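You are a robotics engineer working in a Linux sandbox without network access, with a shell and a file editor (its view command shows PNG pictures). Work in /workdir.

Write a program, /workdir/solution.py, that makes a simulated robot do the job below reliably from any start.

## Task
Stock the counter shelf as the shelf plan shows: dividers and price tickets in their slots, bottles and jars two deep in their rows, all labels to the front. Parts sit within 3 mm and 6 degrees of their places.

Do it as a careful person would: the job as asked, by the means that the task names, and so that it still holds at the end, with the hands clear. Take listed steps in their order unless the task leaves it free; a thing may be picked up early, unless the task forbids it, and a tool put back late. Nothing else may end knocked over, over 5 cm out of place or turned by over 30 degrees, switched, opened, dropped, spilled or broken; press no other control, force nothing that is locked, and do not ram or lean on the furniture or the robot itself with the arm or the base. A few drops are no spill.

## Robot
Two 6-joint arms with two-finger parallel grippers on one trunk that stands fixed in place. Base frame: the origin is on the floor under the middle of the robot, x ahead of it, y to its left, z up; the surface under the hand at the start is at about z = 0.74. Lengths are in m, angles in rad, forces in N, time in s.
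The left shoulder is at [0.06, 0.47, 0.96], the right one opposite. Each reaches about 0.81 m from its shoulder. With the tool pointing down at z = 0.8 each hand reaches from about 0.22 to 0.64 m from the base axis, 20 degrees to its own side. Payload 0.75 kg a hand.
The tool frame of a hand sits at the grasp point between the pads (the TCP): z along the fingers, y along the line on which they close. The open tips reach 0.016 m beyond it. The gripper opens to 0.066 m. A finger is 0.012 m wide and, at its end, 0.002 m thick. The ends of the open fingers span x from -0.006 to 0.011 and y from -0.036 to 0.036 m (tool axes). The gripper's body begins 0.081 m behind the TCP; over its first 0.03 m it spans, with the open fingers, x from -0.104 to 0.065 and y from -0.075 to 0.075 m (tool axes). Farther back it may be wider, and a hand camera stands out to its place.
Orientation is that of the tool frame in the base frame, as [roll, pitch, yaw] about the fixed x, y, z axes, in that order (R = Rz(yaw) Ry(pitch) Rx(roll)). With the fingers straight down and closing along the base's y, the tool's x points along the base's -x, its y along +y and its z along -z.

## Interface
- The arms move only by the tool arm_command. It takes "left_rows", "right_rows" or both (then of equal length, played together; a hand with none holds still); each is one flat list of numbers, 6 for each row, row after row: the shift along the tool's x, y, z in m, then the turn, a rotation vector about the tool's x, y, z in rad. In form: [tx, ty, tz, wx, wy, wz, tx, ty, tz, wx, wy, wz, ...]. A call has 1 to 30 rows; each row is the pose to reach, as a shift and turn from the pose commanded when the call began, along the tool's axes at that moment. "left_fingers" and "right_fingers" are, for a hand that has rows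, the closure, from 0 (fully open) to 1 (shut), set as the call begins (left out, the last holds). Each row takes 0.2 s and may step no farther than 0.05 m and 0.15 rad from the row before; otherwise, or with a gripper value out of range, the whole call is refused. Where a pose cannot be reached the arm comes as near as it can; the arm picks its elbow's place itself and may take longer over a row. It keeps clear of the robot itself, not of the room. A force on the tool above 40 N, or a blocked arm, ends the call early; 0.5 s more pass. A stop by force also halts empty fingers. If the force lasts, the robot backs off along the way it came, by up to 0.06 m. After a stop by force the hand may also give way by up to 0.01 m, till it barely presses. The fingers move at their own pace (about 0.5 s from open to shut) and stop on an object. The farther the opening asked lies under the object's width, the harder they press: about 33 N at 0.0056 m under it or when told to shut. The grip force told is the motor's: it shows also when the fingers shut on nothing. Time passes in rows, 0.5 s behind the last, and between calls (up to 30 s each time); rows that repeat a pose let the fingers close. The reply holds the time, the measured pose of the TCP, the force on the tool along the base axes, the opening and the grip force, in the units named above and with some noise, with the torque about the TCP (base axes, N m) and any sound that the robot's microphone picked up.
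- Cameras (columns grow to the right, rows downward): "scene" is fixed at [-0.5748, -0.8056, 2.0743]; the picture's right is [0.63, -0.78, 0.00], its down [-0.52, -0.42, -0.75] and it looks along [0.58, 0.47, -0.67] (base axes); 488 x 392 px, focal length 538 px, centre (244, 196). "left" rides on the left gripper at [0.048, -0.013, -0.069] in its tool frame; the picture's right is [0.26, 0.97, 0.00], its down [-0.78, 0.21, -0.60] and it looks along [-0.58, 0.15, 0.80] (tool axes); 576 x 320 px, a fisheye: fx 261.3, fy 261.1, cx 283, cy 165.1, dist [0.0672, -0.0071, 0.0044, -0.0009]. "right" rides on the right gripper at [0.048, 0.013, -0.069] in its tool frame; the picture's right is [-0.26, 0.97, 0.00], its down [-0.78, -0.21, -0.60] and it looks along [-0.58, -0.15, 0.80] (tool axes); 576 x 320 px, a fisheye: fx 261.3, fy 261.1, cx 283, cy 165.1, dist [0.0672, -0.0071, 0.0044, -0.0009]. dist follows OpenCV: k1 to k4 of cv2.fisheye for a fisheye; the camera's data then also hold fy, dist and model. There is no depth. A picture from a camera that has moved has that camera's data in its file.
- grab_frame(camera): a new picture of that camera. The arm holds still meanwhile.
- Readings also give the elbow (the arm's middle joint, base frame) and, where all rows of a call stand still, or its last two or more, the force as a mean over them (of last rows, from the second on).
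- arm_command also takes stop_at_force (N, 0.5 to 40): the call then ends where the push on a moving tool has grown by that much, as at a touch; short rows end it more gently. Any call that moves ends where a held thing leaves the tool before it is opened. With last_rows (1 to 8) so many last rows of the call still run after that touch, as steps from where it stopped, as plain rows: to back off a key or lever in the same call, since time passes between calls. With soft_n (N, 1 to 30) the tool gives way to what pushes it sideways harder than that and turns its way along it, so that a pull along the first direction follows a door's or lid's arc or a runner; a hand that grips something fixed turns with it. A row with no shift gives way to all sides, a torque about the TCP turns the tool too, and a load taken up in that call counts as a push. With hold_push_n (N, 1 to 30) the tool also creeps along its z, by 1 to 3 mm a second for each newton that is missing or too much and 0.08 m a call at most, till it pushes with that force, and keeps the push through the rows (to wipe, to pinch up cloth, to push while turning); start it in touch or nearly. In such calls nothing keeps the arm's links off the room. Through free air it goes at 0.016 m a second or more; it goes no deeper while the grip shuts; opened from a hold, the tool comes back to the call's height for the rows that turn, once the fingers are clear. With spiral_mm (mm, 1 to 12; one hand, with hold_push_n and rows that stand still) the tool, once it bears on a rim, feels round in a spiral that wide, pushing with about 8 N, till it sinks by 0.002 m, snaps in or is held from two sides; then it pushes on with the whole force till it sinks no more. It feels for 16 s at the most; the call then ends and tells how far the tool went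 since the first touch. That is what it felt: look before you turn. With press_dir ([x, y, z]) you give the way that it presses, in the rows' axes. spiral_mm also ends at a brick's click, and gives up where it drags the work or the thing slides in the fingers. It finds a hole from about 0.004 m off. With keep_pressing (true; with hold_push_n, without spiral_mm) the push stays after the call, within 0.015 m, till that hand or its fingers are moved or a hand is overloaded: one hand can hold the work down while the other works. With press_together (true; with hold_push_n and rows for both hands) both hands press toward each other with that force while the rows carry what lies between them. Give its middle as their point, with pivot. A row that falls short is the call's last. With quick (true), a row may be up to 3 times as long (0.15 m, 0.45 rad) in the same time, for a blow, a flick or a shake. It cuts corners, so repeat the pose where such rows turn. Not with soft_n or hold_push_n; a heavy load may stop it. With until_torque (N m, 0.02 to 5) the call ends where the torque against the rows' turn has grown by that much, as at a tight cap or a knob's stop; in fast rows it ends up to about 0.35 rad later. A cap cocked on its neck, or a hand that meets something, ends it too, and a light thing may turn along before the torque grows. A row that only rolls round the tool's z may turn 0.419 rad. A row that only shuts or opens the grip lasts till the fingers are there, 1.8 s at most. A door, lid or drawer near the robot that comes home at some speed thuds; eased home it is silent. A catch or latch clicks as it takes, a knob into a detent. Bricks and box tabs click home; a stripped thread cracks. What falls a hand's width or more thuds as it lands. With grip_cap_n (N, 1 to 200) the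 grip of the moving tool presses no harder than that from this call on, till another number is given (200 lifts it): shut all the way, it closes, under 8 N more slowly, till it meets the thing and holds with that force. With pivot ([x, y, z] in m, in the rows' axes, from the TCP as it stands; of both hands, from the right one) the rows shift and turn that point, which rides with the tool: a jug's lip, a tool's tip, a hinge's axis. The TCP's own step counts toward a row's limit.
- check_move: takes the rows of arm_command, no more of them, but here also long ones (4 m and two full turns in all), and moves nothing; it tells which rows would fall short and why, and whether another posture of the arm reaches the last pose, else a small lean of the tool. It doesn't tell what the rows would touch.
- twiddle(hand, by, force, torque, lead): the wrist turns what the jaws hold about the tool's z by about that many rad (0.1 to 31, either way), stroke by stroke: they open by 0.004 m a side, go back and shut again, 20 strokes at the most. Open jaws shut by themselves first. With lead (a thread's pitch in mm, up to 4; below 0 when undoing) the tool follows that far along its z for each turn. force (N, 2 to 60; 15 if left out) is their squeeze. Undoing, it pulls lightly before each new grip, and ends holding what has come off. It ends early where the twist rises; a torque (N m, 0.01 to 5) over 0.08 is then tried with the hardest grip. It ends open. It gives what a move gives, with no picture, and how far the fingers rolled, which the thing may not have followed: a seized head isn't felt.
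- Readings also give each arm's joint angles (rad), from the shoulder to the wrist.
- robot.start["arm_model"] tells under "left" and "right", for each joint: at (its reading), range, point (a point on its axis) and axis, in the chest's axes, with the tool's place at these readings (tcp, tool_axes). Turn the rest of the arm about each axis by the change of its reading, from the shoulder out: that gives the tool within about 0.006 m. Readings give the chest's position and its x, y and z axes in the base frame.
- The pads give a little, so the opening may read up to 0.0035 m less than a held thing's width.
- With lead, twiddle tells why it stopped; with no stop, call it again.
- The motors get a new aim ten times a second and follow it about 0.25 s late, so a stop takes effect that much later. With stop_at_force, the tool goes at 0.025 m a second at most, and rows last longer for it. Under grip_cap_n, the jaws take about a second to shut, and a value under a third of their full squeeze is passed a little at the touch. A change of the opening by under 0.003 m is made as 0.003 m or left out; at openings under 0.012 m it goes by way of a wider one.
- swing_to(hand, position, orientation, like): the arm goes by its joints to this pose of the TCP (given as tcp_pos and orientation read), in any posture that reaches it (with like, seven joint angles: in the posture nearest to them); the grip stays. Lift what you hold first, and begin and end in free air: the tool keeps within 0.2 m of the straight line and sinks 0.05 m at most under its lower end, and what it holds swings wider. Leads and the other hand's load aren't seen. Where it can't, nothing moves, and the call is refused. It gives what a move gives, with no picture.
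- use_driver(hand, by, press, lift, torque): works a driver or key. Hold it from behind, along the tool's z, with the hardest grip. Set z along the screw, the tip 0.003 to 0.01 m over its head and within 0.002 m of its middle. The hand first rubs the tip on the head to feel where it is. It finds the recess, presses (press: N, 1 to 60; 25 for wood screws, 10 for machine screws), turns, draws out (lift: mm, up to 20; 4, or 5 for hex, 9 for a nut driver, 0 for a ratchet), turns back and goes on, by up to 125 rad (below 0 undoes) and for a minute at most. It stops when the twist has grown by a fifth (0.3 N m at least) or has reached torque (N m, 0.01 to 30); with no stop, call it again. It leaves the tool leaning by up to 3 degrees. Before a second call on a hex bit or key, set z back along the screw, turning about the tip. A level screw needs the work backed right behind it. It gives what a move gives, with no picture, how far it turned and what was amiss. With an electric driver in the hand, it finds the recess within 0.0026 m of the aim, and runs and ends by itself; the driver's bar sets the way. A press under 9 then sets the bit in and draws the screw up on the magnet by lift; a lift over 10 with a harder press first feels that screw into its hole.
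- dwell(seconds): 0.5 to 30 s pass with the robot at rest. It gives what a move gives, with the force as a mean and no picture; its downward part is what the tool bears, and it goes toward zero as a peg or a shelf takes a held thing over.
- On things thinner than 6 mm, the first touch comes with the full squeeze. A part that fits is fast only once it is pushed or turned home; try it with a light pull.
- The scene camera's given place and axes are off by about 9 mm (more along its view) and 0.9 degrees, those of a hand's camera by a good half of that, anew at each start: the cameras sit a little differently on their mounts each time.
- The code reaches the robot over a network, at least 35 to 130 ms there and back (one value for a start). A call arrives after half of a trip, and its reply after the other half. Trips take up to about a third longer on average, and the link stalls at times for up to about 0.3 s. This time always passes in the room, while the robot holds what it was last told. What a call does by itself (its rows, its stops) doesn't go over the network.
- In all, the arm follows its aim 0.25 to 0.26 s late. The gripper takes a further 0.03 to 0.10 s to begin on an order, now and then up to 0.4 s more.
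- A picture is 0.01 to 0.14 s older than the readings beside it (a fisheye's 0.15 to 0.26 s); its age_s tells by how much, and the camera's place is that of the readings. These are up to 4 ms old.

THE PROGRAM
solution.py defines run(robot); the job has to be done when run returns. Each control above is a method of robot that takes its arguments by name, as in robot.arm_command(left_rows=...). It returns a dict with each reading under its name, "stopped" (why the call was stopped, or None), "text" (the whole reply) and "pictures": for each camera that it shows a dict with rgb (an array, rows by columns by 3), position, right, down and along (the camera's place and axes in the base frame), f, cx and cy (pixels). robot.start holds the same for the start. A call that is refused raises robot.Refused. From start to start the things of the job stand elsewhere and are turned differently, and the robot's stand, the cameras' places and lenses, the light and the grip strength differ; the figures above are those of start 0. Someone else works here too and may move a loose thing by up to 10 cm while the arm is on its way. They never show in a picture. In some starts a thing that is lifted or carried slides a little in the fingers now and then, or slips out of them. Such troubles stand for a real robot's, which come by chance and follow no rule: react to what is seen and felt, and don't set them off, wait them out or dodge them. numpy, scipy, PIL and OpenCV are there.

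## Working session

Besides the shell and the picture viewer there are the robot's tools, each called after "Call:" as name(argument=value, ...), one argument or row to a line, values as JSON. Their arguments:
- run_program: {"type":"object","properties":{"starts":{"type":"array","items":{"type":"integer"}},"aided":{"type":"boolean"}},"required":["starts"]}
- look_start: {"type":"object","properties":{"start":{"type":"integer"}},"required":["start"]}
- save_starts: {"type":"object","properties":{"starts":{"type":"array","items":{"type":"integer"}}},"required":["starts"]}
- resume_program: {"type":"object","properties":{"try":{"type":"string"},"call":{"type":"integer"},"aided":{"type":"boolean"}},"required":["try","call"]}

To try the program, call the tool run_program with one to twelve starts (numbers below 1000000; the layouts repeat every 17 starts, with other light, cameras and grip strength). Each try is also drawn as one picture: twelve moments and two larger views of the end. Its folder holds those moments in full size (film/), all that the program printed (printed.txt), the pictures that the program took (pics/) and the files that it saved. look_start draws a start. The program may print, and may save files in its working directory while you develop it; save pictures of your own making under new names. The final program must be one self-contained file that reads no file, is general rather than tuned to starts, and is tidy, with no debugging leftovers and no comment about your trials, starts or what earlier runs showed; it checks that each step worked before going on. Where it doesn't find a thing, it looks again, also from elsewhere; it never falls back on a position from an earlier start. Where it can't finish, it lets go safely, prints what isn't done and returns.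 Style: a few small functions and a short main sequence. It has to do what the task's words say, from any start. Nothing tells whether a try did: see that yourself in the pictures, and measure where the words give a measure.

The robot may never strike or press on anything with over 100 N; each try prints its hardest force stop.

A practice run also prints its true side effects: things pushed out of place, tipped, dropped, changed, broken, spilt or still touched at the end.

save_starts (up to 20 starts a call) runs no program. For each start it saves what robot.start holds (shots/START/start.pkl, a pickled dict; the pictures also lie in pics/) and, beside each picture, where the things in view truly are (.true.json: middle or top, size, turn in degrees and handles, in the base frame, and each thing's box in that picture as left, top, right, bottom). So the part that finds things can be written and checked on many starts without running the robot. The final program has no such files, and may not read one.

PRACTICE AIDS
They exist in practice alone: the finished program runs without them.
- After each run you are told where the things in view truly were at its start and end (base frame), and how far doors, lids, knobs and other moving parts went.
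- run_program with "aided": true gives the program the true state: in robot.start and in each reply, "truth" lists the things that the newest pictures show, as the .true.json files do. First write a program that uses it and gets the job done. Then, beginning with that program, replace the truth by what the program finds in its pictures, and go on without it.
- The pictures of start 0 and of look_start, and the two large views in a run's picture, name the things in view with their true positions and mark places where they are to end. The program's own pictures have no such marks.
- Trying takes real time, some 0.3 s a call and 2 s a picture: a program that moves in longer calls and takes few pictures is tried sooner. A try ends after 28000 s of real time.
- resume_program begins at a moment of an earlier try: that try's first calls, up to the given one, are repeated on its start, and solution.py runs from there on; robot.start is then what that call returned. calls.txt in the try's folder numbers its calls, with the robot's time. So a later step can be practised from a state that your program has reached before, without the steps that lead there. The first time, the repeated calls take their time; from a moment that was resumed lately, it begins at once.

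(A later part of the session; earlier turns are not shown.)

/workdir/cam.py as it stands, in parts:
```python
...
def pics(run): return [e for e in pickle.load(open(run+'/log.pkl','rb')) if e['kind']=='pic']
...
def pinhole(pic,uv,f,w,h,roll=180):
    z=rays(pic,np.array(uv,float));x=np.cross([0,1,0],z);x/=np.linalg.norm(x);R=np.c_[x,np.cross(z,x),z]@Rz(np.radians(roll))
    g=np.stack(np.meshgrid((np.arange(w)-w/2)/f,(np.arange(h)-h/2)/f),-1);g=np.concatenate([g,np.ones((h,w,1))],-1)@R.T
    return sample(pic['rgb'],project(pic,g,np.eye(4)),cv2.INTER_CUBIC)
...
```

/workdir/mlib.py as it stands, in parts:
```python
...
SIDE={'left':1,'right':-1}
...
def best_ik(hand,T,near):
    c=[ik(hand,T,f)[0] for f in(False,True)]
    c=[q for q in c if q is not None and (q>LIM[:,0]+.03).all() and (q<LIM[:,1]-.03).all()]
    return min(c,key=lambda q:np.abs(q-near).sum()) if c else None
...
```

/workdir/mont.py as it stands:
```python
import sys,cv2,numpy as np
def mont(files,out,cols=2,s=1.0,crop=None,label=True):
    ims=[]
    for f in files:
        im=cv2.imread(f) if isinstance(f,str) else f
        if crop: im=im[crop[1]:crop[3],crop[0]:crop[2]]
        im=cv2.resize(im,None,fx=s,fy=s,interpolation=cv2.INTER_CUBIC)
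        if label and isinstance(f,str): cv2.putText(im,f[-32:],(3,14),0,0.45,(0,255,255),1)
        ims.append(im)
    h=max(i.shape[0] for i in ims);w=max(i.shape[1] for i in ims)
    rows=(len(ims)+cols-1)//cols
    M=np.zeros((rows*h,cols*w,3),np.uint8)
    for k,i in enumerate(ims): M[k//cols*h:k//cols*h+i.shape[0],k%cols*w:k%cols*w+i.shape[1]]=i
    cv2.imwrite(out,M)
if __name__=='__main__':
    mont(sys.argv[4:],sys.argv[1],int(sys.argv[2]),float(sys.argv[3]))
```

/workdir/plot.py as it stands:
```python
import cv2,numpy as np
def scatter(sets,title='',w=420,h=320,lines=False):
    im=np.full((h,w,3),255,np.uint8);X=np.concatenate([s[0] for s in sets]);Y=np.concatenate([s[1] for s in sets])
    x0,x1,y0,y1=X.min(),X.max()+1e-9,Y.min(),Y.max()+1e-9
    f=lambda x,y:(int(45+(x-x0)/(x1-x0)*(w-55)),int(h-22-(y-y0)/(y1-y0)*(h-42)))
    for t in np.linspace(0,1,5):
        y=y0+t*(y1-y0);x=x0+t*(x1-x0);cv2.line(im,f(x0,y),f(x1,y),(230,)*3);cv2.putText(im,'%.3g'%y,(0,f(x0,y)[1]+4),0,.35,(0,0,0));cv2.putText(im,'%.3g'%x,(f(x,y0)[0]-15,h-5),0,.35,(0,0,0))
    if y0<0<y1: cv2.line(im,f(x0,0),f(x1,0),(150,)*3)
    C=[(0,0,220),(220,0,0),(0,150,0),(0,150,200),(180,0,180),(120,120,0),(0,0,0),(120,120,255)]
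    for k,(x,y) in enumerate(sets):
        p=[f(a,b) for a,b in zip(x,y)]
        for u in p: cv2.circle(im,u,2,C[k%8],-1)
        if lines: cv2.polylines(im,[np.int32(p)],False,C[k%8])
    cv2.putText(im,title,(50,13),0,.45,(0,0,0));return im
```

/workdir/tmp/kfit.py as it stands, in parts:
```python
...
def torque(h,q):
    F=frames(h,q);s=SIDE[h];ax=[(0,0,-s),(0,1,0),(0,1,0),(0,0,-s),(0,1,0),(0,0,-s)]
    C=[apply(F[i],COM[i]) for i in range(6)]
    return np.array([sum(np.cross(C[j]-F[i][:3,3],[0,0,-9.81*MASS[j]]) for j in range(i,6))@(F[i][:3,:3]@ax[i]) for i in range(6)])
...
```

```bash
cd /workdir && cat vis.py && cat tmp/fing.py && cat tmp/track.py && cat tmp/kfit.py
```

```text
from cam import *
from scipy.optimize import least_squares
from scipy.ndimage import gaussian_filter1d
def apply(T,P): return np.asarray(P,float)@T[:3,:3].T+T[:3,3]
def nudge(T,x): return T@pose(rot(x[3:6]),x[:3])
def line(a,b,step):
    a,b=np.array(a,float),np.array(b,float);L=np.linalg.norm(b-a);n=max(1,int(round(L/step)))
    return a+np.outer((np.arange(n)+.5)/n,b-a),np.tile((b-a)/L,(n,1))
def profiles(pic,uv,nrm,reach,along=1.5):
    s=np.arange(-reach-2,reach+2.01,.5);tan=nrm[:,::-1]*[1,-1]
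    g=uv[:,None,None]+s[None,None,:,None]*nrm[:,None,None]+np.array([-along,0,along])[None,:,None,None]*tan[:,None,None]
    img=pic.setdefault('f32',pic['rgb'].astype(np.float32))
    return s,sample(img,g.reshape(len(uv),-1,2)).reshape(len(uv),3,len(s),3).mean(1)
def peak(s,g,reach):
    g=np.where(abs(s)<=reach+.5,g,-1e9);w=g*np.exp(-.15*(s/reach)**2)
    k=np.argmax(w,1);i=np.arange(len(g));a,b,c=g[i,k-1],g[i,k],g[i,k+1]
    ok=(a>-1e8)&(c>-1e8)&(b>=a)&(b>=c)
    return s[k]+.25*(a-c)/np.minimum(a-2*b+c,-1e-6)*ok,b*ok,k
def nominal_mount(hand):
    s=SIDE[hand];z=np.array([-.5767,.1527*s,.8025]);x=np.array([.256*s,.9667,0]);z/=np.linalg.norm(z);x-=z*(x@z);x/=np.linalg.norm(x)
    return pose(np.c_[x,np.cross(z,x),z],[.048,-.0128*s,-.0697])
def inside(pic,uv,m=3):
    return (uv[:,0]>m)&(uv[:,0]<575-m)&(uv[:,1]>m)&(uv[:,1]<319-m)&(np.hypot(uv[:,0]-pic['cx'],uv[:,1]-pic['cy'])<298-m)
def jac(f,x,eps=1e-5):
    r=f(x);return r,np.stack([(f(x+eps*e)-r)/eps for e in np.eye(len(x))],1)
def bundle(blocks,g,gsig,Ls,lsig,iters=4,c=1.):
    "blocks: list of (key, f(g,l)) residuals in sigma units; priors towards g0 and 0"
    g0=g.copy();n=len(g);keys=list(Ls);m=len(lsig)
    for _ in range(iters):
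        H=np.zeros((n+m*len(keys),)*2);b=np.zeros(len(H));allr=[]
        H[:n,:n]=np.diag(1/gsig**2);b[:n]=(g-g0)/gsig**2
        for i,k in enumerate(keys):
            s=np.arange(n+m*i,n+m*i+m);H[s,s]+=1/lsig**2;b[s]+=Ls[k]/lsig**2
        for k,f in blocks:
            r,J=jac(lambda x:f(x[:n],x[n:]),np.r_[g,Ls[k]]);w=1/(1+(r/c)**2);i=keys.index(k);s=np.r_[np.arange(n),np.arange(n+m*i,n+m*i+m)]
            H[np.ix_(s,s)]+=J.T@(J*w[:,None]);b[s]+=J.T@(w*r);allr.append(r)
        d=-np.linalg.solve(H,b);g=g+d[:n]
        for i,k in enumerate(keys): Ls[k]=Ls[k]+d[n+m*i:n+m*i+m]
    return g,Ls,allr,H
FINGER=[np.array([[.0092,0,.016],[-.0011,0,.016],[-.026,.006,-.06],[-.026,.024,-.06],[.0215,.0255,-.042],[.021,.003,-.04]]),
        np.array([[x,y,z] for x,z in[(0,-.07),(0,-.04),(.022,-.04),(.028,-.047),(.029,-.056),(.027,-.07)] for y in(.003,.025)])]
def finger_mask(pic,M,op,grow=4):
    m=np.zeros((320,576),np.uint8)
    for sg in(1,-1):
        for V in FINGER:
            W=(V+[0,op/2,0])*[1,sg,1];t=np.linspace(0,1,9)[:,None,None,None]
            uv=project(pic,(W[:,None]*t+W[None]*(1-t)).reshape(-1,3),M)
            cv2.fillConvexPoly(m,cv2.convexHull(np.int32(np.clip(uv,-900,1500))),1)
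    return cv2.dilate(m,np.ones((2*grow+1,)*2,np.uint8))>0
def blocked(eye,P,boxes):
    out=np.zeros(len(P),bool)
    for T,half in boxes:
        o=apply(inv(T),eye);d=apply(inv(T),P)-o;d=np.where(abs(d)<1e-9,1e-9,d)
        a,b=(-half-o)/d,(half-o)/d;t0=np.minimum(a,b).max(1);t1=np.maximum(a,b).min(1)
        out|=(t0<t1)&(t1>0)&(t0<1-.002/np.linalg.norm(d,axis=1))
    return out
def box(lo,hi):
    lo,hi=np.array(lo,float),np.array(hi,float);return pose(np.eye(3),(lo+hi)/2),(hi-lo)/2
G0=dict(W=.2059,a=.0199,zf=.770,xb=.160,zb=.8393,zs=.815,t=.006,tb=.006,Wi=.2,s0=.0275,s1=.1517,sw=.00253,c=.00045,tx=.0097,tw=.003,tl=.0308,z0=.7411)
def shelf_edges(g,eye):
    W,a,zf,xb,zb,zs,c,zr=g['W'],g['a'],g['zf'],g['xb'],g['zb'],g['zs'],g['c'],.782
    E=[];RED=(0,.6,.4);DARK=(-.4,-.3,-.3);LIGHT=(.4,.3,.3);SHADE=(-1,0,0)
    def add(p,q,into,w,n):
        p,q=np.array(p,float),np.array(q,float);t=(np.arange(n)[:,None]+.5)/n
        E.append(np.c_[p+t*(q-p),np.tile(np.r_[q-p,into,w,len(E)],(n,1))])
    add((0,-W,zr),(0,W,zr),(1,0,0),SHADE if eye[0]<-.01 else RED if eye[0]>0 else (0,0,0),40)
    if eye[0]<0: add((0,-W,g['z0']),(0,W,g['z0']),(0,0,1),RED,30)
    else: add((a,-W,zf),(a,W,zf),(0,0,1),RED if eye[0]>a else (0,0,0),30)
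    add((a,-W,zr),(a,W,zr),(-1,0,0),RED if eye[0]<a else SHADE if eye[0]>a+.02 else (0,0,0),40)
    add((xb,-g['Wi'],zf),(xb,g['Wi'],zf),(-1,0,0),DARK,40)
    add((xb,-W,zb),(xb,W,zb),(0,0,-1),LIGHT,30)
    for s in(1,-1):
        add((.002,s*W,zr),(a-.002,s*W,zr),(0,-s,0),RED if s*eye[1]<W else SHADE,4)
        add((0,s*W,g['z0']+.004),(0,s*W,zr-.003),(0,-s,0),RED if eye[0]<-.02 and s*eye[1]<W else (0,0,0),4)
        add((a+.02,s*g['Wi'],zf),(xb-.005,s*g['Wi'],zf),(0,-s,0),DARK,8)
        add((a+.005,s*g['Wi'],zs),(xb-.005,s*g['Wi'],zs),(0,0,-1),LIGHT if s*eye[1]<g['Wi']-.02 else (0,0,0),8)
    for k in range(4):
        for ctr,half,w,ns in[(np.array([(g['s0']+g['s1'])/2,.12-.08*k,zf]),((g['s1']-g['s0'])/2,g['sw']),LIGHT,(1,12)),(np.array([g['tx'],(.12,0,-.08,-.16)[k],zr]),(g['tw'],g['tl']),(1,0,0),(7,2))]:
            for ax in(0,1):
                for s in(1,-1):
                    n=np.eye(3)[ax]*s;u=np.eye(3)[1-ax]*half[1-ax]*(.9 if ns[ax]>2 else .5);p=ctr+n*half[ax]-[0,0,c]
                    if (eye-p)@n>eye[2]-p[2]: p=p+c*n+[0,0,c]
                    add(p-u,p+u,-n,w,ns[ax])
    return np.vstack(E)
def shelf_boxes(g):
    return [box((0,-g['W'],.74),(g['a'],g['W'],.780)),box((g['xb'],-g['W'],.74),(g['xb']+g['tb'],g['W'],g['zb']))]+[box((g['a'],min(s*g['Wi'],s*g['W']),.74),(g['xb'],max(s*g['Wi'],s*g['W']),g['zs'])) for s in(1,-1)]
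def measure(pic,T,E,reach,mask,boxes,floor=3):
    P=E[:,:3];uv=project(pic,P,T);t=project(pic,P+1e-3*E[:,3:6]/np.linalg.norm(E[:,3:6],axis=1)[:,None],T)-uv
    n=t[:,::-1]*[1,-1]/np.linalg.norm(t,axis=1)[:,None];n*=-np.sign(((project(pic,P+1e-3*E[:,6:9],T)-uv)*n).sum(1))[:,None]
    ok=inside(pic,uv,4);ij=np.int32(np.clip(uv,0,[575,319]));ok&=~mask[ij[:,1],ij[:,0]]&~blocked(T[:3,3],P,boxes)
    s,pr=profiles(pic,uv,n,reach);v=gaussian_filter1d(np.einsum('nsc,nc->ns',pr,E[:,9:12]),1.2,axis=1);g=np.gradient(v,axis=1)*2
    o,b,k=peak(s,g,reach);q=uv+o[:,None]*n;ij=np.int32(np.clip(q,0,[575,319]))
    return q,n,ok&(b>floor)&~mask[ij[:,1],ij[:,0]],ok,b
def draw(pic,T,E,ok,seen,q=None,s=2):
    im=cv2.resize(pic['rgb'][...,::-1],None,fx=s,fy=s,interpolation=cv2.INTER_CUBIC)
    for u,a,b in zip(project(pic,E[:,:3],T),ok,seen):
        if b: cv2.circle(im,tuple(np.int32((u+.5)*s)),1,(0,255,0) if a else (0,0,255),-1)
    return im
import sys;sys.path.insert(0,'/workdir')
from vis import *
from mont import mont
D=[]
for s in range(17):
    d=pickle.load(open(f'/workdir/shots/{s}/start.pkl','rb'))
    for h in SIDE: D.append((s,h,d['pictures'][h],d[h+'_opening']))
for s in (0,2,3,11):
    P=pics(f'/workdir/runs/005_start{s}')
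    for e in P:
        if e['tag']=='fingers': D.append((s,e['hand'],e['pic'],e['open']))
    for h in SIDE:
        c=[e['pic'] for e in P if e['tag']=='cal' and e['hand']==h]
        if c: D.append((s,h,dict(c[0],rgb=np.mean([p['rgb'] for p in c],0).astype(np.uint8)),.0661))
keys=sorted({(s,h) for s,h,_,_ in D})
V0=np.array([[.009,.0,.016],[-.001,0,.016],[-.0175,0.004,-.03],[.016,.0167,-.02]])
def model(V,op):
    P=[];Dd=[];S=[]
    for sg in(1,-1):
        W=(V+[0,op/2,0])*[1,sg,1]
        for a,b,f0,f1,n in[(3,0,.0,.95,16),(0,1,.25,.75,4),(1,2,.06,1.,16)]:
            if op<.02 and a!=3: continue
            if op<.05 and a==1: f1=.4
            t=np.linspace(f0,f1,n)[:,None];P.append(W[a]+t*(W[b]-W[a]));Dd.append(np.tile((W[b]-W[a])*sg,(n,1)))
    return np.vstack(P),np.vstack(Dd)
def normals(pic,P,Dd,T):
    uv=project(pic,P,T);t=project(pic,P+1e-2*Dd,T)-uv;t/=np.linalg.norm(t,axis=1)[:,None];return uv,t[:,::-1]*[-1,1]
def meas(pic,V,op,T,reach):
    uv,n=normals(pic,*model(V,op),T)
    s,pr=profiles(pic,uv,n,reach);v=gaussian_filter1d(pr.mean(2),1.2,axis=1);g=np.gradient(v,axis=1)
    o,b,k=peak(s,g,reach)
    return uv+o[:,None]*n,n,(b>4)&inside(pic,uv)
X={}
for s,h,p,op in D[:34]:
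    uv,n=normals(p,*model(V0,op),nominal_mount(h));P=model(V0,op)[0];L=np.log(cv2.GaussianBlur(p['rgb'].max(2).astype(np.float32),(0,0),1.5)+15)
    G=np.stack(np.meshgrid(*[np.arange(-10,10.1,1)*1e-3]*3),-1).reshape(-1,3)
    U=project(p,P[None]-(G@nominal_mount(h)[:3,:3].T)[:,None],nominal_mount(h))
    sc=np.minimum(sample(L,U+2.5*n)-sample(L,U-2.5*n),.6).mean(1);X[s,h]=np.r_[G[sc.argmax()],0,0,0]
free=[(0,0),(0,1),(1,0),(1,1),(1,2),(2,0),(2,1),(3,0),(3,1)]
def mk(g):
    W=V0.copy()
    for j,f in enumerate(free): W[f]=g[j]
    return W
g=np.array([V0[f] for f in free])
for reach in [6,4,3,2,2]:
    B=[]
    for s,h,p,op in D:
        uv,n,ok=meas(p,mk(g),op,nudge(nominal_mount(h),X[s,h]),reach)
        B.append(((s,h),lambda g,l,p=p,op=op,h=h,uv=uv,n=n,ok=ok:(((project(p,model(mk(g),op)[0],nudge(nominal_mount(h),l))-uv)*n).sum(1)/.5)[ok]))
    g,X,r,H=bundle(B,g,np.full(9,.01),X,np.array([.003]*3+[.005]*3),c=reach/2)
    print(reach,np.median(abs(np.concatenate(r)))*.5,(mk(g)*1000).round(2).tolist())
A=np.array([X[k] for k in keys]);print(A.mean(0)*1e3,A.std(0)*1e3);print(np.array([np.median(abs(x))*.5 for x in r]).round(2))
ims=[];V=mk(g)
for j in (40,47,48,55,56,61,60,57,58):
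    s,h,p,op=D[j];im=cv2.resize(p['rgb'][...,::-1],None,fx=2,fy=2)
    for u in project(p,model(V,op)[0],nudge(nominal_mount(h),X[s,h])): cv2.circle(im,tuple(np.int32(u*2+.5)),2,(0,255,0),-1)
    ims.append(im)
mont(ims,'/workdir/tmp/a.png',3,.55);pickle.dump((V,X),open('/workdir/tmp/mounts.pkl','wb'))
import sys;sys.path.insert(0,'/workdir')
from vis import *
from mont import mont
V,X=pickle.load(open('/workdir/tmp/mounts.pkl','rb'))
SH={0:(.43,-.025),2:(.416,-.152),3:(.444,.108),11:(.544,.026)}
def coarse(pic,T,mask):
    rgb=cv2.GaussianBlur(pic['rgb'].astype(np.float32),(0,0),1.5)+8;r,g,b=rgb.transpose(2,0,1)
    red=((r>1.7*g)&(r>1.6*b))*1.;lb=((b>1.05*r)&(b>110)&(b<1.5*r))*1.
    a=np.array([[x,y,.782] for x in(.003,.017) for y in np.arange(-.2,.201,.01)]);f=np.array([[x,y,.77] for x in np.arange(.035,.16,.02) for y in np.arange(-.19,.191,.02)])
    sl=np.array([[x,y,.769] for x in np.arange(.035,.15,.02) for y in(-.12,-.04,.04,.12)]);out=np.array([[x,y,.782] for x in(.005,.015) for y in(-.22,-.215,.215,.22)])
    dark=np.clip(cv2.morphologyEx(np.log(g),cv2.MORPH_BLACKHAT,np.ones((11,11))),0,.3)/.3*cv2.dilate(lb,np.ones((9,9)))
    dark=cv2.GaussianBlur(dark,(0,0),2)
    G=np.array([[x,y,0] for x in np.arange(-.05,.0501,.003) for y in np.arange(-.05,.0501,.003)]);best=(-1e9,)
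    for yaw in np.radians([-4,-2,0,2,4]):
        sc=0
        for P,im,w in[(a,red-.5,2),(f,lb-.5,.5),(sl,dark,4),(out,red,-2)]:
            im=np.where(mask,0,im).astype(np.float32);sc=sc+w*sample(im,project(pic,P@Rz(yaw).T+G[:,None],T)).sum(1)
        if sc.max()>best[0]: best=(sc.max(),inv(pose(Rz(yaw),G[sc.argmax()]))@T)
    return best[1]
def fit(pic,T,g,mask,reaches):
    T0=T
    for reach in reaches:
        E=shelf_edges(g,T[:3,3]);q,n,ok,seen,b=measure(pic,T,E,reach,mask,shelf_boxes(g));x=np.zeros(6)
        for _ in range(3):
            r,J=jac(lambda x:(((project(pic,E[ok,:3],nudge(T,x))-q[ok])*n[ok]).sum(1)),x);w=1/(1+(r/(reach/4))**2)/(reach/4)**2
            H=J.T@(J*w[:,None])+np.diag(1/np.array([.01]*3+[.04]*3)**2);x=x-np.linalg.solve(H,J.T@(w*r))
        T=nudge(T,x)
    return T,E,ok,seen,r,H
if __name__=='__main__':
  D=[];ims=[]
  for s in SH:
    for e in pics(f'/workdir/runs/005_start{s}'):
        if e['tag']!='cal': continue
        h=e['hand'];M=nudge(nominal_mount(h),X[s,h]);mask=finger_mask(e['pic'],M,e['open']);S=pose(np.eye(3),[*SH[s],0])
        T=coarse(e['pic'],inv(S)@fk(h,e['q'])@M,mask);T,E,ok,seen,r,H=fit(e['pic'],T,G0,mask,[8,8,6,4,3,2,2])
        e.update(s=s,M=M,mask=mask,Tc=T,good=(abs(r)<1).sum()/seen.sum());D.append(e)
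        if len(D)%20==0: ims.append(draw(e['pic'],T,E,ok,seen))
        e['pic'].pop('f32')
  print(np.array([e['good'] for e in D]).round(2));mont(ims[:9],'/workdir/tmp/a.png',3,.55)
  pickle.dump(D,open('/workdir/tmp/cal.pkl','wb'))
import sys;sys.path.insert(0,'/workdir')
from vis import *
D=pickle.load(open('/workdir/tmp/cal.pkl','rb'))
MASS=[0,.8,.32,.41,.115,.8];COM=[(0,0,0),(.01,0,.2),(0,0,.105),(0,0,.05),(0,0,.05),(-.012,0,-.01)]
def torque(h,q):
    F=frames(h,q);s=SIDE[h];ax=[(0,0,-s),(0,1,0),(0,1,0),(0,0,-s),(0,1,0),(0,0,-s)]
    C=[apply(F[i],COM[i]) for i in range(6)]
    return np.array([sum(np.cross(C[j]-F[i][:3,3],[0,0,-9.81*MASS[j]]) for j in range(i,6))@(F[i][:3,:3]@ax[i]) for i in range(6)])
if __name__=='__main__':
  for s in(0,2,3,11):
    log=pickle.load(open(f'/workdir/runs/005_start{s}/log.pkl','rb'))
    for h in SIDE:
        S=[e for e in D if e['s']==s and e['hand']==h and e['good']>.78]
        if len(S)<15: continue
        tau=np.array([torque(h,e['q']) for e in S]);lag=np.array([best_ik(h,e['cmd'],e['q'])-e['q'] for e in S])
        for name,use in[('offs',(0,0,0)),('+flex',(1,0,0)),('+play',(1,1,0)),('+lag',(1,1,1))]:
            def res(x,prior=True):
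                r=[]
                for e,t,l in zip(S,tau,lag):
                    q=e['q']+x[:6]+use[0]*x[18:24]*t+use[1]*x[24:30]*np.tanh(t/[1,.05,.05,.05,.05,.02])+use[2]*x[30:36]*np.tanh(l/.002)
                    A=inv(pose(rot(x[9:12]),x[6:9]+[.45,0,0]))@nudge(fk(h,q)@e['M'],x[12:18]);B=e['Tc']
                    A,B=A@inv(e['M']),B@inv(e['M'])
                    r.append(np.r_[(A[:3,3]-B[:3,3])/.001,rotvec(A[:3,:3]@B[:3,:3].T)/.005])
                r=np.array(r)
                return np.r_[r.ravel(),x/np.r_[[.05]*6,.2,.2,.003,.002,.002,.05,[.002]*3,[.005]*3,[.02]*6,[.02]*6,[.02]*6]] if prior else r
            x=least_squares(res,np.zeros(36),loss='soft_l1').x;r=res(x,False)
            print(s,h,len(S),name,'mm',r[:,:3].std(0).round(2),'deg',(r[:,3:].std(0)*.286).round(2))
        print('  off',np.degrees(x[:6]).round(2),'shelf',(x[6:9]*1e3).round(1),np.degrees(x[9:12]).round(2),'mount',(x[12:15]*1e3).round(1),np.degrees(x[15:18]).round(2));print('  flex',np.degrees(x[18:24]).round(2),'play',np.degrees(x[24:30]).round(2),'lag',np.degrees(x[30:36]).round(2))
```

View /workdir/start0/pics/000_scene.png

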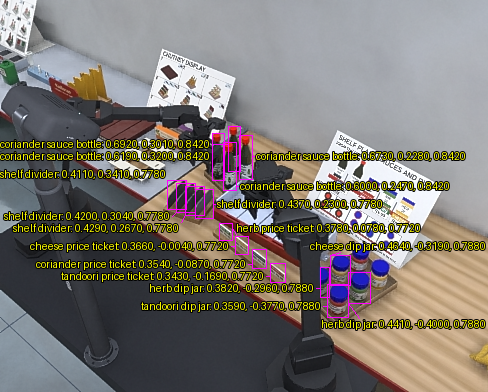

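```bash
cd /workdir && cat ex1.py && ls runs runs/004_start0 runs/004_start0/pics | head -80; python3 -c "
from cam import *
P=pics('runs/004_start0')
for i,e in enumerate(P): print(i,e['hand'],e['tag'],e['T'][:3,3].round(3),e['open'])
"; cat shots/0/pics/000_scene.true.json | head -c 1500
```

```text
def run(robot):
    log=[];L=Arm(robot,'left',log);R=Arm(robot,'right',log)
    def v(A,az,tilt,p,roll=0,f=None):
        A.go(pose(aim(az,tilt,roll),p),fingers=f);print(A.hand,p,*A.err(),A.q,A.force);A.shot()
    try:
        v(R,0,0,[.28,-.36,1.0])
        v(L,0,0,[.33,.15,1.0])
        v(L,-20,0,[.40,.08,.95])
        v(L,-20,0,[.42,.08,.87])
        v(L,-20,20,[.45,.05,.84])
        v(L,-40,30,[.50,.0,.84])
        v(L,-40,30,[.50,.0,.84],f=1)
        v(L,0,20,[.30,.10,.85],f=0)
        v(L,0,0,[.33,.30,.88])
        v(L,-40,0,[.33,.33,.86])
        v(L,0,30,[.50,.28,.90])
        v(L,0,20,[.30,.33,1.0])
        v(R,0,0,[.35,-.15,1.0])
        v(R,0,20,[.48,-.13,.87])
        v(R,0,35,[.58,-.15,.90])
        v(R,0,45,[.62,-.15,.95])
        v(R,0,30,[.61,-.15,.86])
        v(R,0,10,[.40,-.15,.90])
        v(R,0,25,[.28,-.12,.81])
        v(R,0,25,[.28,-.12,.90])
        v(R,0,20,[.29,-.35,.90])
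        v(R,0,20,[.29,-.35,.84])
        v(R,0,20,[.29,-.35,.92])
        v(R,0,0,[.44,-.36,.92])
        robot.grab_frame(camera='scene')
    finally:
        pickle.dump(log,open('log.pkl','wb'))
runs:
002_start1
003_start0
004_start0
005_start0
005_start11
005_start2
005_start3
006_start0
006_start3

runs/004_start0:
calls.txt
film
film.png
log.pkl
pics
printed.txt
solution.py

runs/004_start0/pics:
000_left.json
000_left.png
000_right.json
000_right.png
000_scene.json
000_scene.png
002_right.json
002_right.png
004_left.json
004_left.png
007_left.json
007_left.png
009_left.json
009_left.png
011_left.json
011_left.png
013_left.json
013_left.png
016_left.json
016_left.png
018_left.json
018_left.png
021_left.json
021_left.png
023_left.json
023_left.png
025_left.json
025_left.png
028_left.json
028_left.png
030_right.json
030_right.png
032_right.json
032_right.png
035_right.json
035_right.png
037_right.json
037_right.png
039_right.json
039_right.png
041_right.json
041_right.png
044_right.json
044_right.png
046_right.json
046_right.png
048_right.json
048_right.png
051_right.json
051_right.png
053_right.json
053_right.png
055_right.json
055_right.png
056_scene.json
056_scene.png
0 right  [ 0.282 -0.355  0.998] 0.066
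1 left  [0.333 0.152 0.992] 0.066
2 left  [0.395 0.079 0.954] 0.066
3 left  [0.419 0.077 0.878] 0.066
4 left  [0.452 0.049 0.847] 0.066
5 left  [0.498 0.002 0.842] 0.066
6 left  [0.499 0.001 0.842] 0.0
7 left  [0.302 0.102 0.843] 0.066
8 left  [0.33  0.3   0.876] 0.066
9 left  [0.33  0.328 0.859] 0.066
10 left  [0.5   0.28  0.904] 0.066
11 left  [0.304 0.328 0.997] 0.066
12 right  [ 0.347 -0.149  1.001] 0.066
13 right  [ 0.476 -0.13   0.872] 0.066
14 right  [ 0.576 -0.15   0.901] 0.066
15 right  [ 0.619 -0.151  0.953] 0.066
16 right  [ 0.609 -0.148  0.862] 0.066
17 right  [ 0.596 -0.157  0.858] 0.066
18 right  [ 0.285 -0.118  0.804] 0.066
19 right  [ 0.281 -0.125  0.89 ] 0.066
20 right  [ 0.294 -0.348  0.902] 0.066
21 right  [ 0.296 -0.348  0.847] 0.066
22 right  [ 0.288 -0.353  0.915] 0.066
23 right  [ 0.438 -0.358  0.921] 0.066
{"time_s": 0.0, "things": [{"name": "shelf divider", "centre": [0.411, 0.341, 0.778], "size": [0.124, 0.004, 0.064], "yaw": 13.0, "tilt": 0, "foot_top_z": [0.746, 0.81], "box": [167, 180, 186, 209]}, {"name": "shelf divider", "centre": [0.42, 0.304, 0.778], "size": [0.124, 0.004, 0.064], "yaw": 13.0, "tilt": 0, "foot_top_z": [0.746, 0.81], "box": [176, 183, 195, 212]}, {"name": "shelf divider", "centre": [0.429, 0.267, 0.778], "size": [0.124, 0.004, 0.064], "yaw": 13.0, "tilt": 0, "foot_top_z": [0.746, 0.81], "box": [185, 186, 204, 215]}, {"name": "shelf divider", "centre": [0.437, 0.23, 0.778], "size": [0.124, 0.004, 0.064], "yaw": 13.0, "tilt": 0, "foot_top_z": [0.746, 0.81], "box": [195, 189, 213, 218]}, {"name": "herb price ticket", "centre": [0.378, 0.078, 0.772], "size": [0.06, 0.005, 0.048], "yaw": -98.0, "tilt": 0, "foot_top_z": [0.748, 0.796], "box": [219, 223, 232, 240]}, {"name": "cheese price ticket", "centre": [0.366, -0.004, 0.772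], "size": [0.06, 0.005, 0.048], "yaw": -98.0, "tilt": 0, "foot_top_z": [0.748, 0.796], "box": [235, 236, 248, 254]}, {"name": "coriander price ticket", "centre": [0.354, -0.087, 0.772], "size": [0.06, 0.005, 0.048], "yaw": -98.0, "tilt": 0, "foot_top_z": [0.748, 0.796], "box": [252, 249, 266, 268]}, {"name": "tandoori price ticket", "centre": [0.343, -0.169, 0.772], "size": [0.06, 0.005, 0.048], "yaw": -98.0, "tilt": 0, "foot_top_z": [0.748, 0.796], "box": [270, 263, 285, 282]}, {"name": "coriander sauce bottle", "centre": [0.619, 0.32
```

```bash
cd /workdir && python3 -c "
from cam import *
from mont import mont
P=pics('runs/004_start0')
mont([P[i]['pic']['rgb'][...,::-1] for i in (0,2,4,7,8,10,11,13,14,15,20,23)],'tmp/a.png',3,1)
"
```

```text
(no output)
```

View /workdir/tmp/a.png

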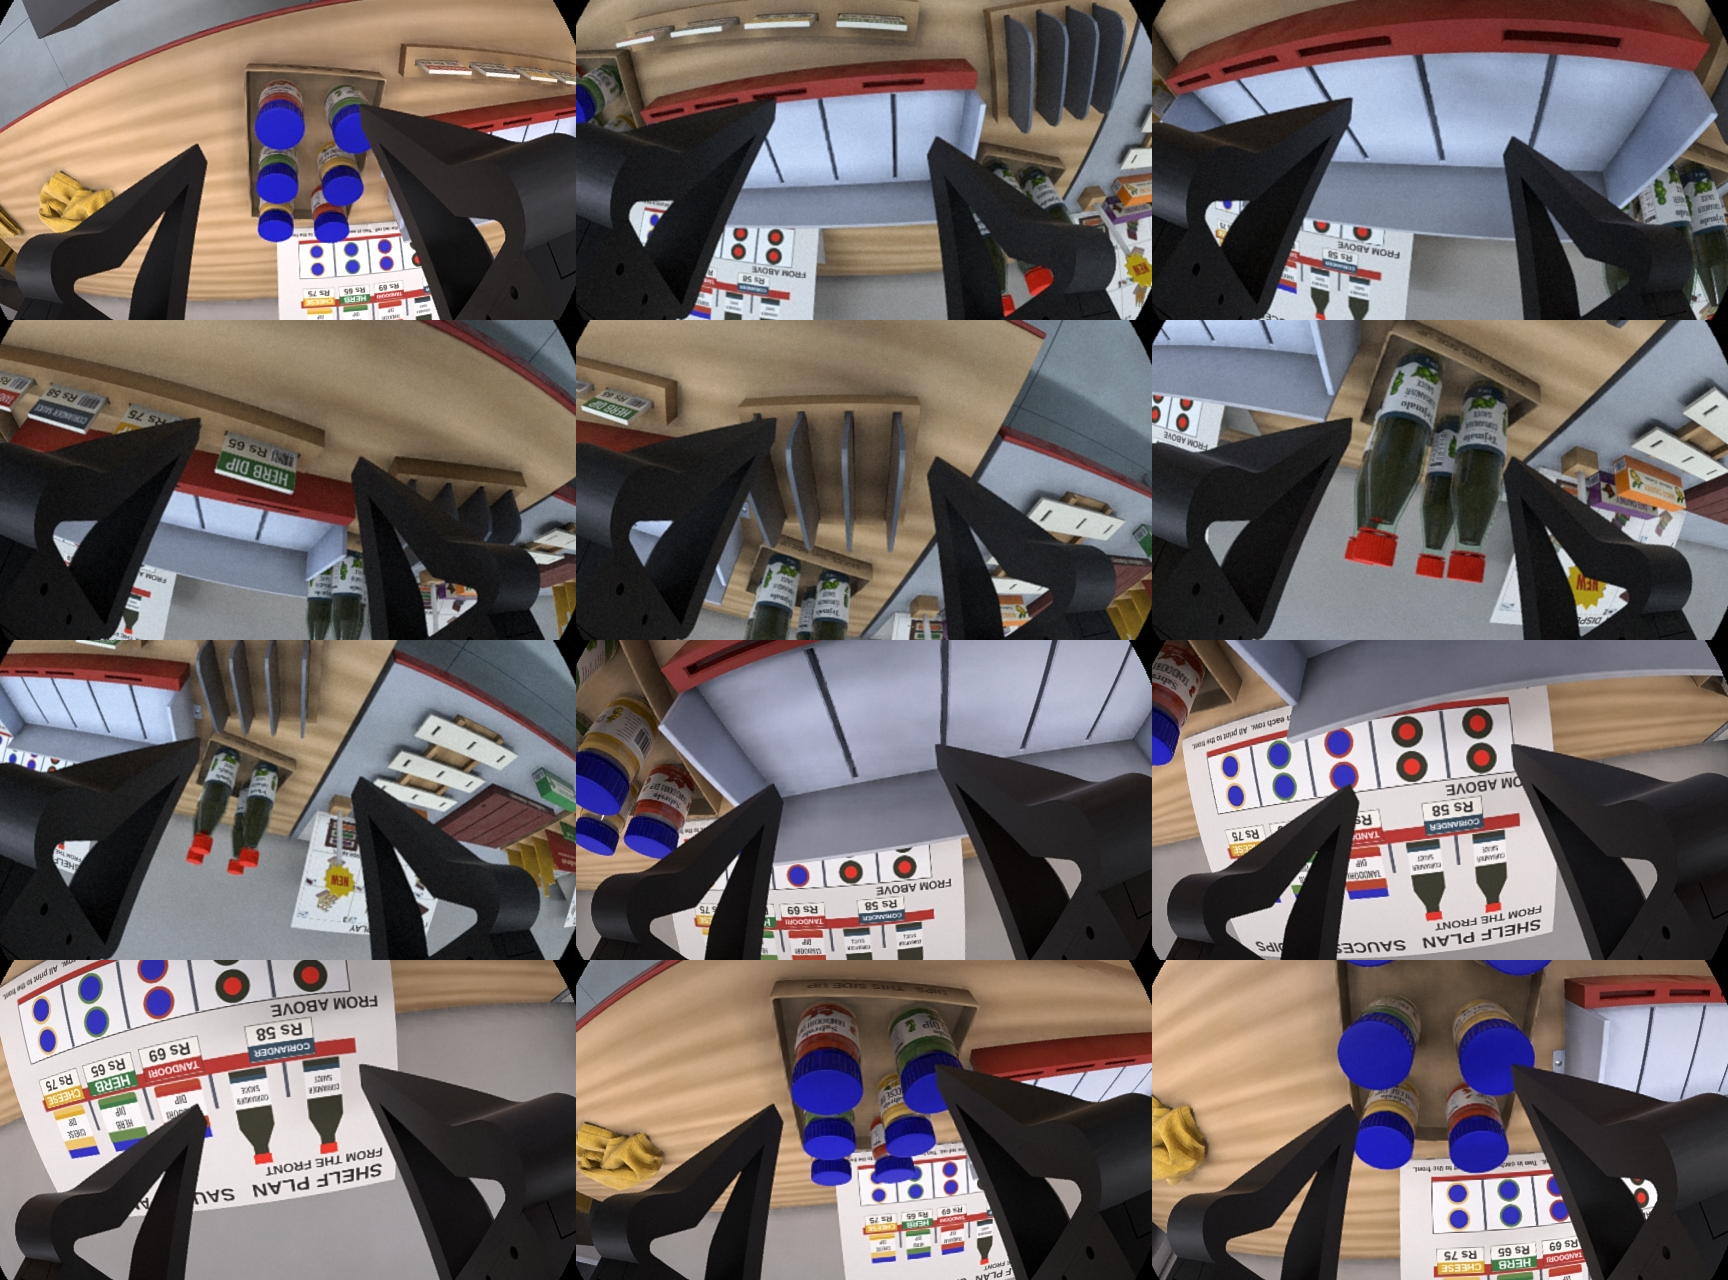

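```bash
cd /workdir && python3 -c "
from cam import *
from mont import mont
P=pics('runs/004_start0')
a=pinhole(P[14]['pic'],(185,100),900,1400,700)
b=pinhole(P[16]['pic'],(185,100),900,1400,700)
mont([a[...,::-1],b[...,::-1]],'tmp/a.png',1,1)
"
```

```text
(no output)
```

View /workdir/tmp/a.png

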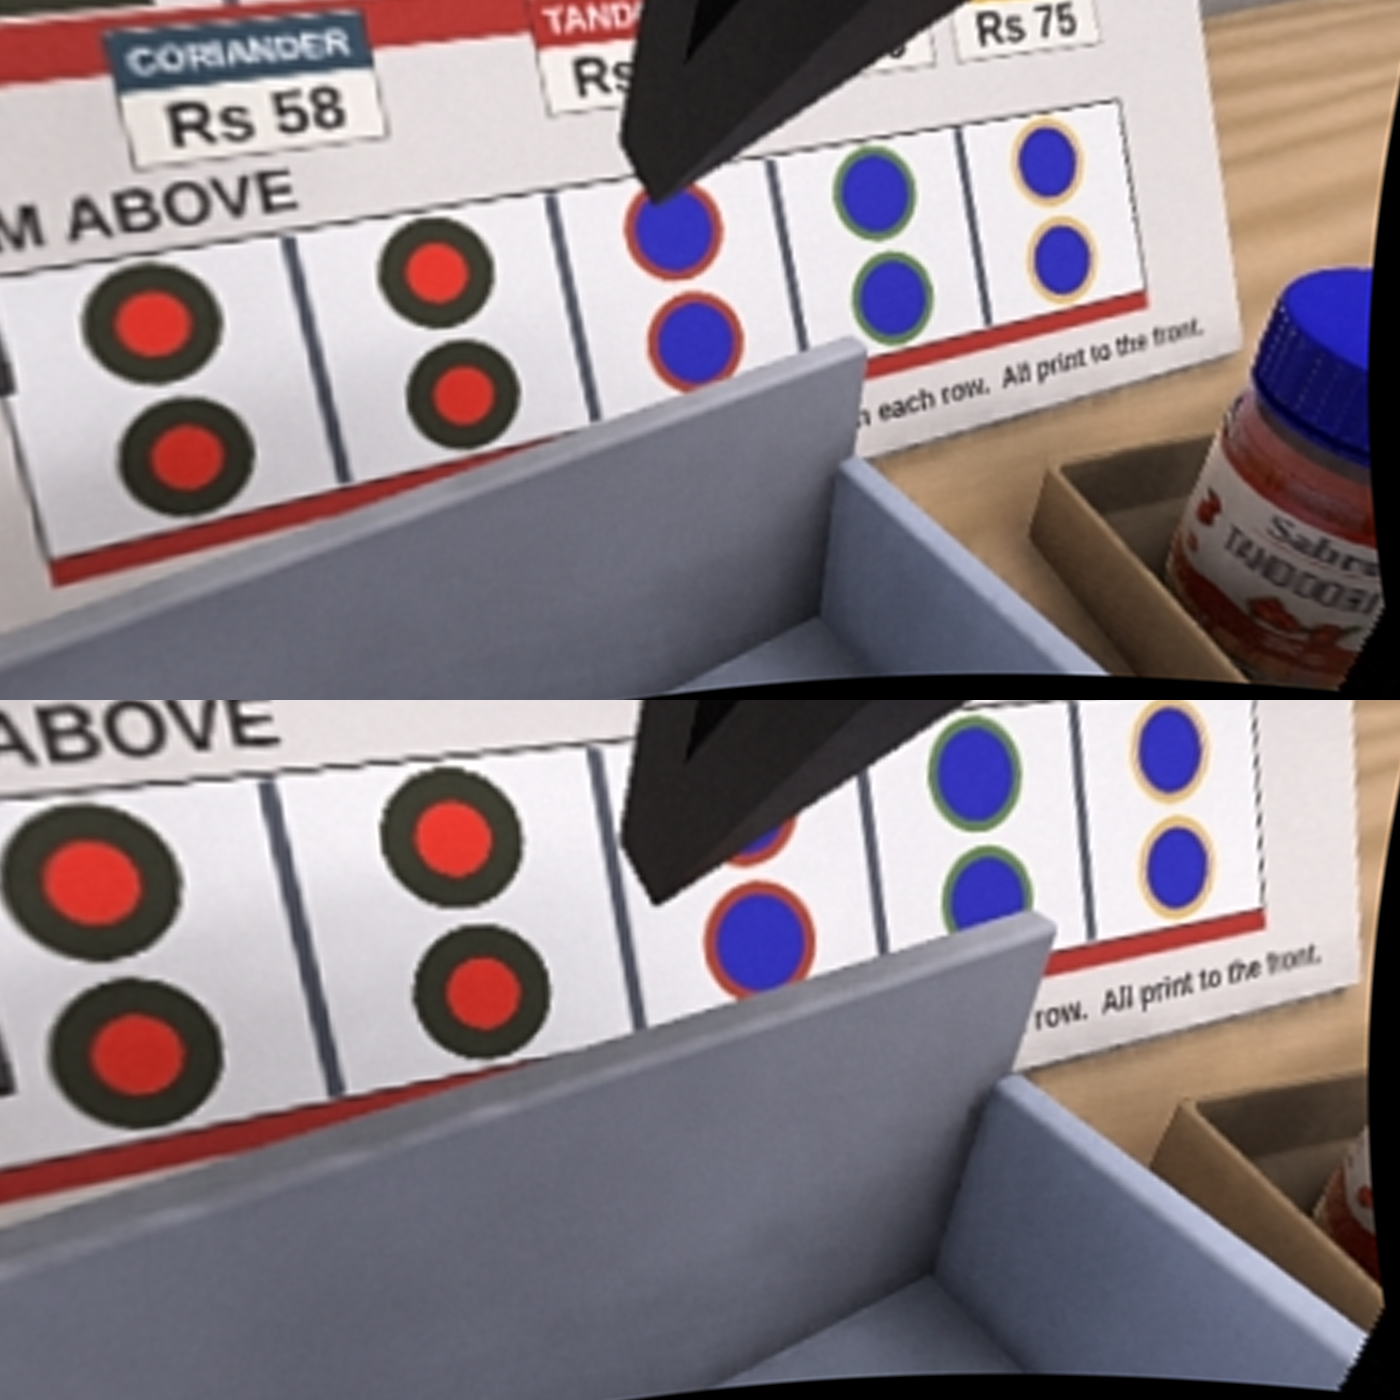

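```bash
cd /workdir && python3 mont.py tmp/a.png 2 1.3 start0/pics/000_left.png start0/pics/000_right.png; ls runs/005_start0/film; python3 - <<'E'
import json,glob
for s in range(17):
    T={}
    for f in glob.glob(f'shots/{s}/pics/*.true.json'):
        d=json.load(open(f))
        if s==0: print(f,[k for k in d])
        for t in d['things']: T[(t['name'],tuple(t['centre']))]=t
    o={}
    for (n,c),t in T.items(): o.setdefault(n.split()[0][:4]+n.split()[-1][:3],[]).append((int(c[0]*1000),int(c[1]*1000),int(t['yaw'])))
    print(s,len(T),'B',o.get('coribot'),'J',[(k[:1],v) for k,v in o.items() if k.endswith('jar')])
E
```

```text
00_0s.png
01_5s.png
02_18s.png
03_24s.png
04_35s.png
05_40s.png
06_50s.png
07_57s.png
08_69s.png
09_74s.png
10_85s.png
11_85s.png
shots/0/pics/000_scene.true.json ['time_s', 'things']
shots/0/pics/000_right.true.json ['time_s', 'things']
shots/0/pics/000_left.true.json ['time_s', 'things']
0 16 B [(619, 320, -69), (600, 247, -114), (692, 301, -154), (673, 228, -84)] J [('h', [(382, -296, -136), (441, -400, -101)]), ('t', [(359, -377, -91)]), ('c', [(464, -319, -66)])]
1 16 B [(584, 395, -51), (589, 319, -96), (659, 400, -136), (665, 325, -66)] J [('h', [(360, -272, -126), (436, -364, -91)]), ('t', [(352, -355, -81)]), ('c', [(445, -281, -56)])]
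2 16 B [(614, 132, -22), (656, 68, -67), (678, 173, -107), (720, 110, -37)] J [('h', [(405, -483, -104), (509, -541, -69)]), ('t', [(427, -563, -59)]), ('c', [(487, -460, -34)])]
3 16 B [(565, 456, -63), (555, 381, -108), (640, 446, -148), (630, 371, -78)] J [('h', [(407, -211, -139), (459, -318, -104)]), ('t', [(379, -290, -94)]), ('c', [(487, -238, -69)])]
4 16 B [(565, 231, -66), (550, 156, -111), (639, 216, -151), (624, 142, -81)] J [('h', [(505, -405, -143), (550, -515, -108)]), ('t', [(472, -482, -98)]), ('c', [(583, -438, -73)])]
5 16 B [(576, 440, -78), (546, 370, -123), (646, 410, -163), (616, 340, -93)] J [('h', [(382, -301, -99), (492, -349, -64)]), ('t', [(412, -379, -54)]), ('c', [(462, -270, -29)])]
6 16 B [(560, 379, -74), (536, 307, -119), (632, 354, -159), (608, 282, -89)] J [('h', [(438, -288, -133), (502, -390, -98)]), ('t', [(419, -370, -88)]), ('c', [(521, -308, -63)])]
7 16 B [(664, 286, -41), (683, 213, -86), (738, 305, -126), (757, 231, -56)] J [('h', [(470, -337, -154), (494, -454, -119)]), ('t', [(423, -406, -109)]), ('c', [(541, -384, -84)])]
8 16 B [(600, 350, -61), (592, 275, -106), (676, 342, -146), (667, 267, -76)] J [('h', [(405, -310, -139), (459, -417, -104)]), ('t', [(379, -389, -94)]), ('c', [(486, -337, -69)])]
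9 16 B [(605, 354, -20), (649, 292, -65), (667, 398, -105), (711, 336, -35)] J [('h', [(385, -204, -143), (431, -314, -108)]), ('t', [(352, -281, -98)]), ('c', [(463, -237, -73)])]
10 16 B [(748, 378, -58), (744, 302, -103), (824, 374, -143), (820, 298, -73)] J [('h', [(486, -253, -127), (560, -347, -92)]), ('t', [(476, -337, -82)]), ('c', [(570, -264, -57)])]
11 16 B [(711, 402, -76), (684, 331, -121), (782, 375, -161), (755, 304, -91)] J [('h', [(497, -272, -136), (555, -377, -101)]), ('t', [(474, -353, -91)]), ('c', [(578, -296, -66)])]
12 16 B [(638, 324, -71), (617, 251, -116), (711, 303, -156), (690, 230, -86)] J [('h', [(421, -321, -142), (468, -432, -107)]), ('t', [(389, -399, -97)]), ('c', [(500, -354, -72)])]
13 16 B [(611, 285, -71), (590, 212, -116), (684, 264, -156), (662, 191, -86)] J [('h', [(466, -373, -141), (516, -482, -106)]), ('t', [(436, -451, -96)]), ('c', [(546, -403, -71)])]
14 16 B [(642, 346, -68), (625, 272, -113), (716, 329, -153), (699, 255, -83)] J [('h', [(356, -365, -110), (455, -432, -75)]), ('t', [(371, -448, -65)]), ('c', [(440, -350, -40)])]
15 16 B [(503, 432, -53), (506, 356, -98), (579, 435, -138), (582, 359, -68)] J [('h', [(415, -230, -122), (498, -316, -87)]), ('t', [(413, -314, -77)]), ('c', [(500, -232, -52)])]
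16 16 B [(500, 302, -50), (507, 226, -95), (582, 233, -65)] J [('h', [(324, -418, -105), (428, -477, -70)]), ('t', [(346, -499, -60), (489, -374, -120)]), ('c', [(406, -396, -35)])]
```

View /workdir/tmp/a.png

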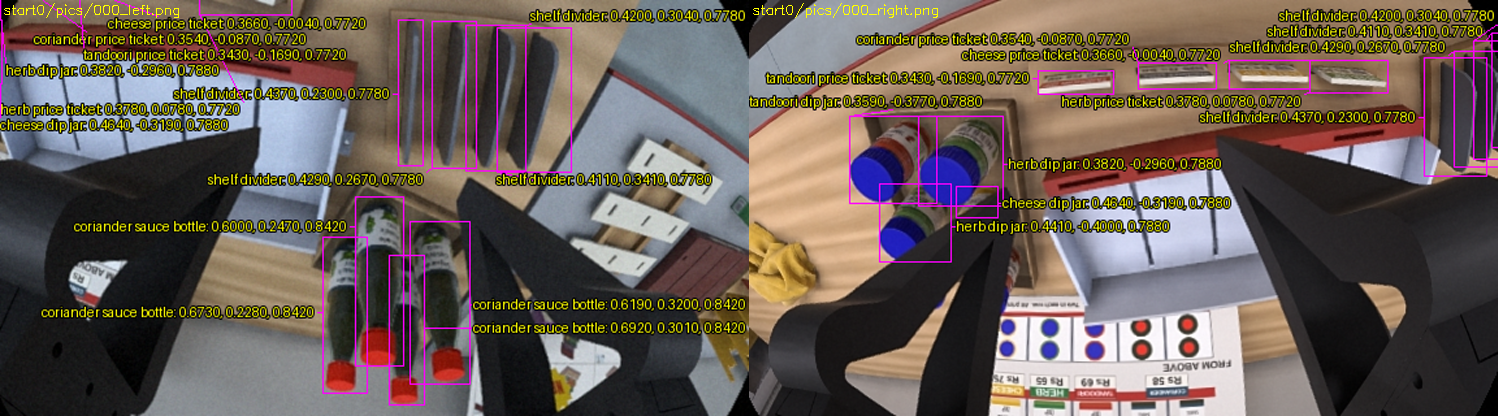

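```bash
cd /workdir && cat ex3.py
python3 - <<'E'
import sys;sys.path.insert(0,'tmp')
from kfit import *
from plot import scatter
from mont import mont
ims=[]
S={}
for s in(0,2,3,11):
    log=pickle.load(open(f'/workdir/runs/005_start{s}/log.pkl','rb'))
    for h in SIDE:
        L=[e for e in log if e['hand']==h and e['kind'] in('move','swing')]
        Q=np.array([e['q'] for e in L]);C=np.array([best_ik(h,e['cmd'],e['q']) if best_ik(h,e['cmd'],e['q']) is not None else e['q'] for e in L]);T=np.array([torque(h,q) for q in Q])
        S[s,h]=(Q,C,T)
for j in range(6):
    ims.append(scatter([(np.concatenate([T[:,j] for (s_,h),(Q,C,T) in S.items() if s_==s]),np.concatenate([(Q-C)[:,j]*1e3 for (s_,h),(Q,C,T) in S.items() if s_==s]).clip(-70,40)) for s in(0,2,3,11)],f'j{j} lag vs torque',520,360))
mont(ims,'tmp/a.png',3,1)
E
```

```text
def run(robot):
    log=[];arms={h:Arm(robot,h,log) for h in SIDE};L,R=arms.values()
    park={h:pose(aim(0,0),[.25,.42*SIDE[h],1.05]) for h in SIDE}
    try:
        for h,A in arms.items():
            A.go(pose(A.cmd[:3,:3],[*A.cmd[:2,3],1.06]));A.go(park[h])
        if abs(robot.start['left_tcp_pos'][0]-.4004)<.002:
            L.go(pose(aim(0,0),[.33,.10,1.05]))
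            R.go(pose(aim(0,0),[.33,-.2,1.08]));R.go(pose(aim(80,58),[.33,-.09,1.12]),hold=2);R.shot('grip')
            for roll in(30,60,90,120,180):
                L.go(pose(aim(0,0,roll),[.33,.10,1.05]),hold=2);log.append(dict(kind='other',T=L.T,q=L.q));R.shot('grip')
            return
        T=pose(aim(0,45,180),[.50,.05,.95]);q0=best_ik('left',T,L.q);swing(L,pose(T[:3,:3],[.45,.1,1.02]),q0);swing(L,T,q0)
        for j,st in enumerate([.002,.008,.005,.004,.004,.004]):
            for k in [*range(1,6),*range(5,-10,-1),*range(-9,1)]:
                q=q0.copy();q[j]+=k*st;L.go(fk('left',q),hold=0);log[-1].update(j=j,qc=q,time=L.r['time'])
            for _ in range(2):
                r=robot.dwell(seconds=3);L.read(r);log.append(dict(kind='dwell',j=j,qc=q,q=L.q,T=L.T,time=r['time'],force=L.force))
    finally:
        pickle.dump(log,open('log.pkl','wb'))
```

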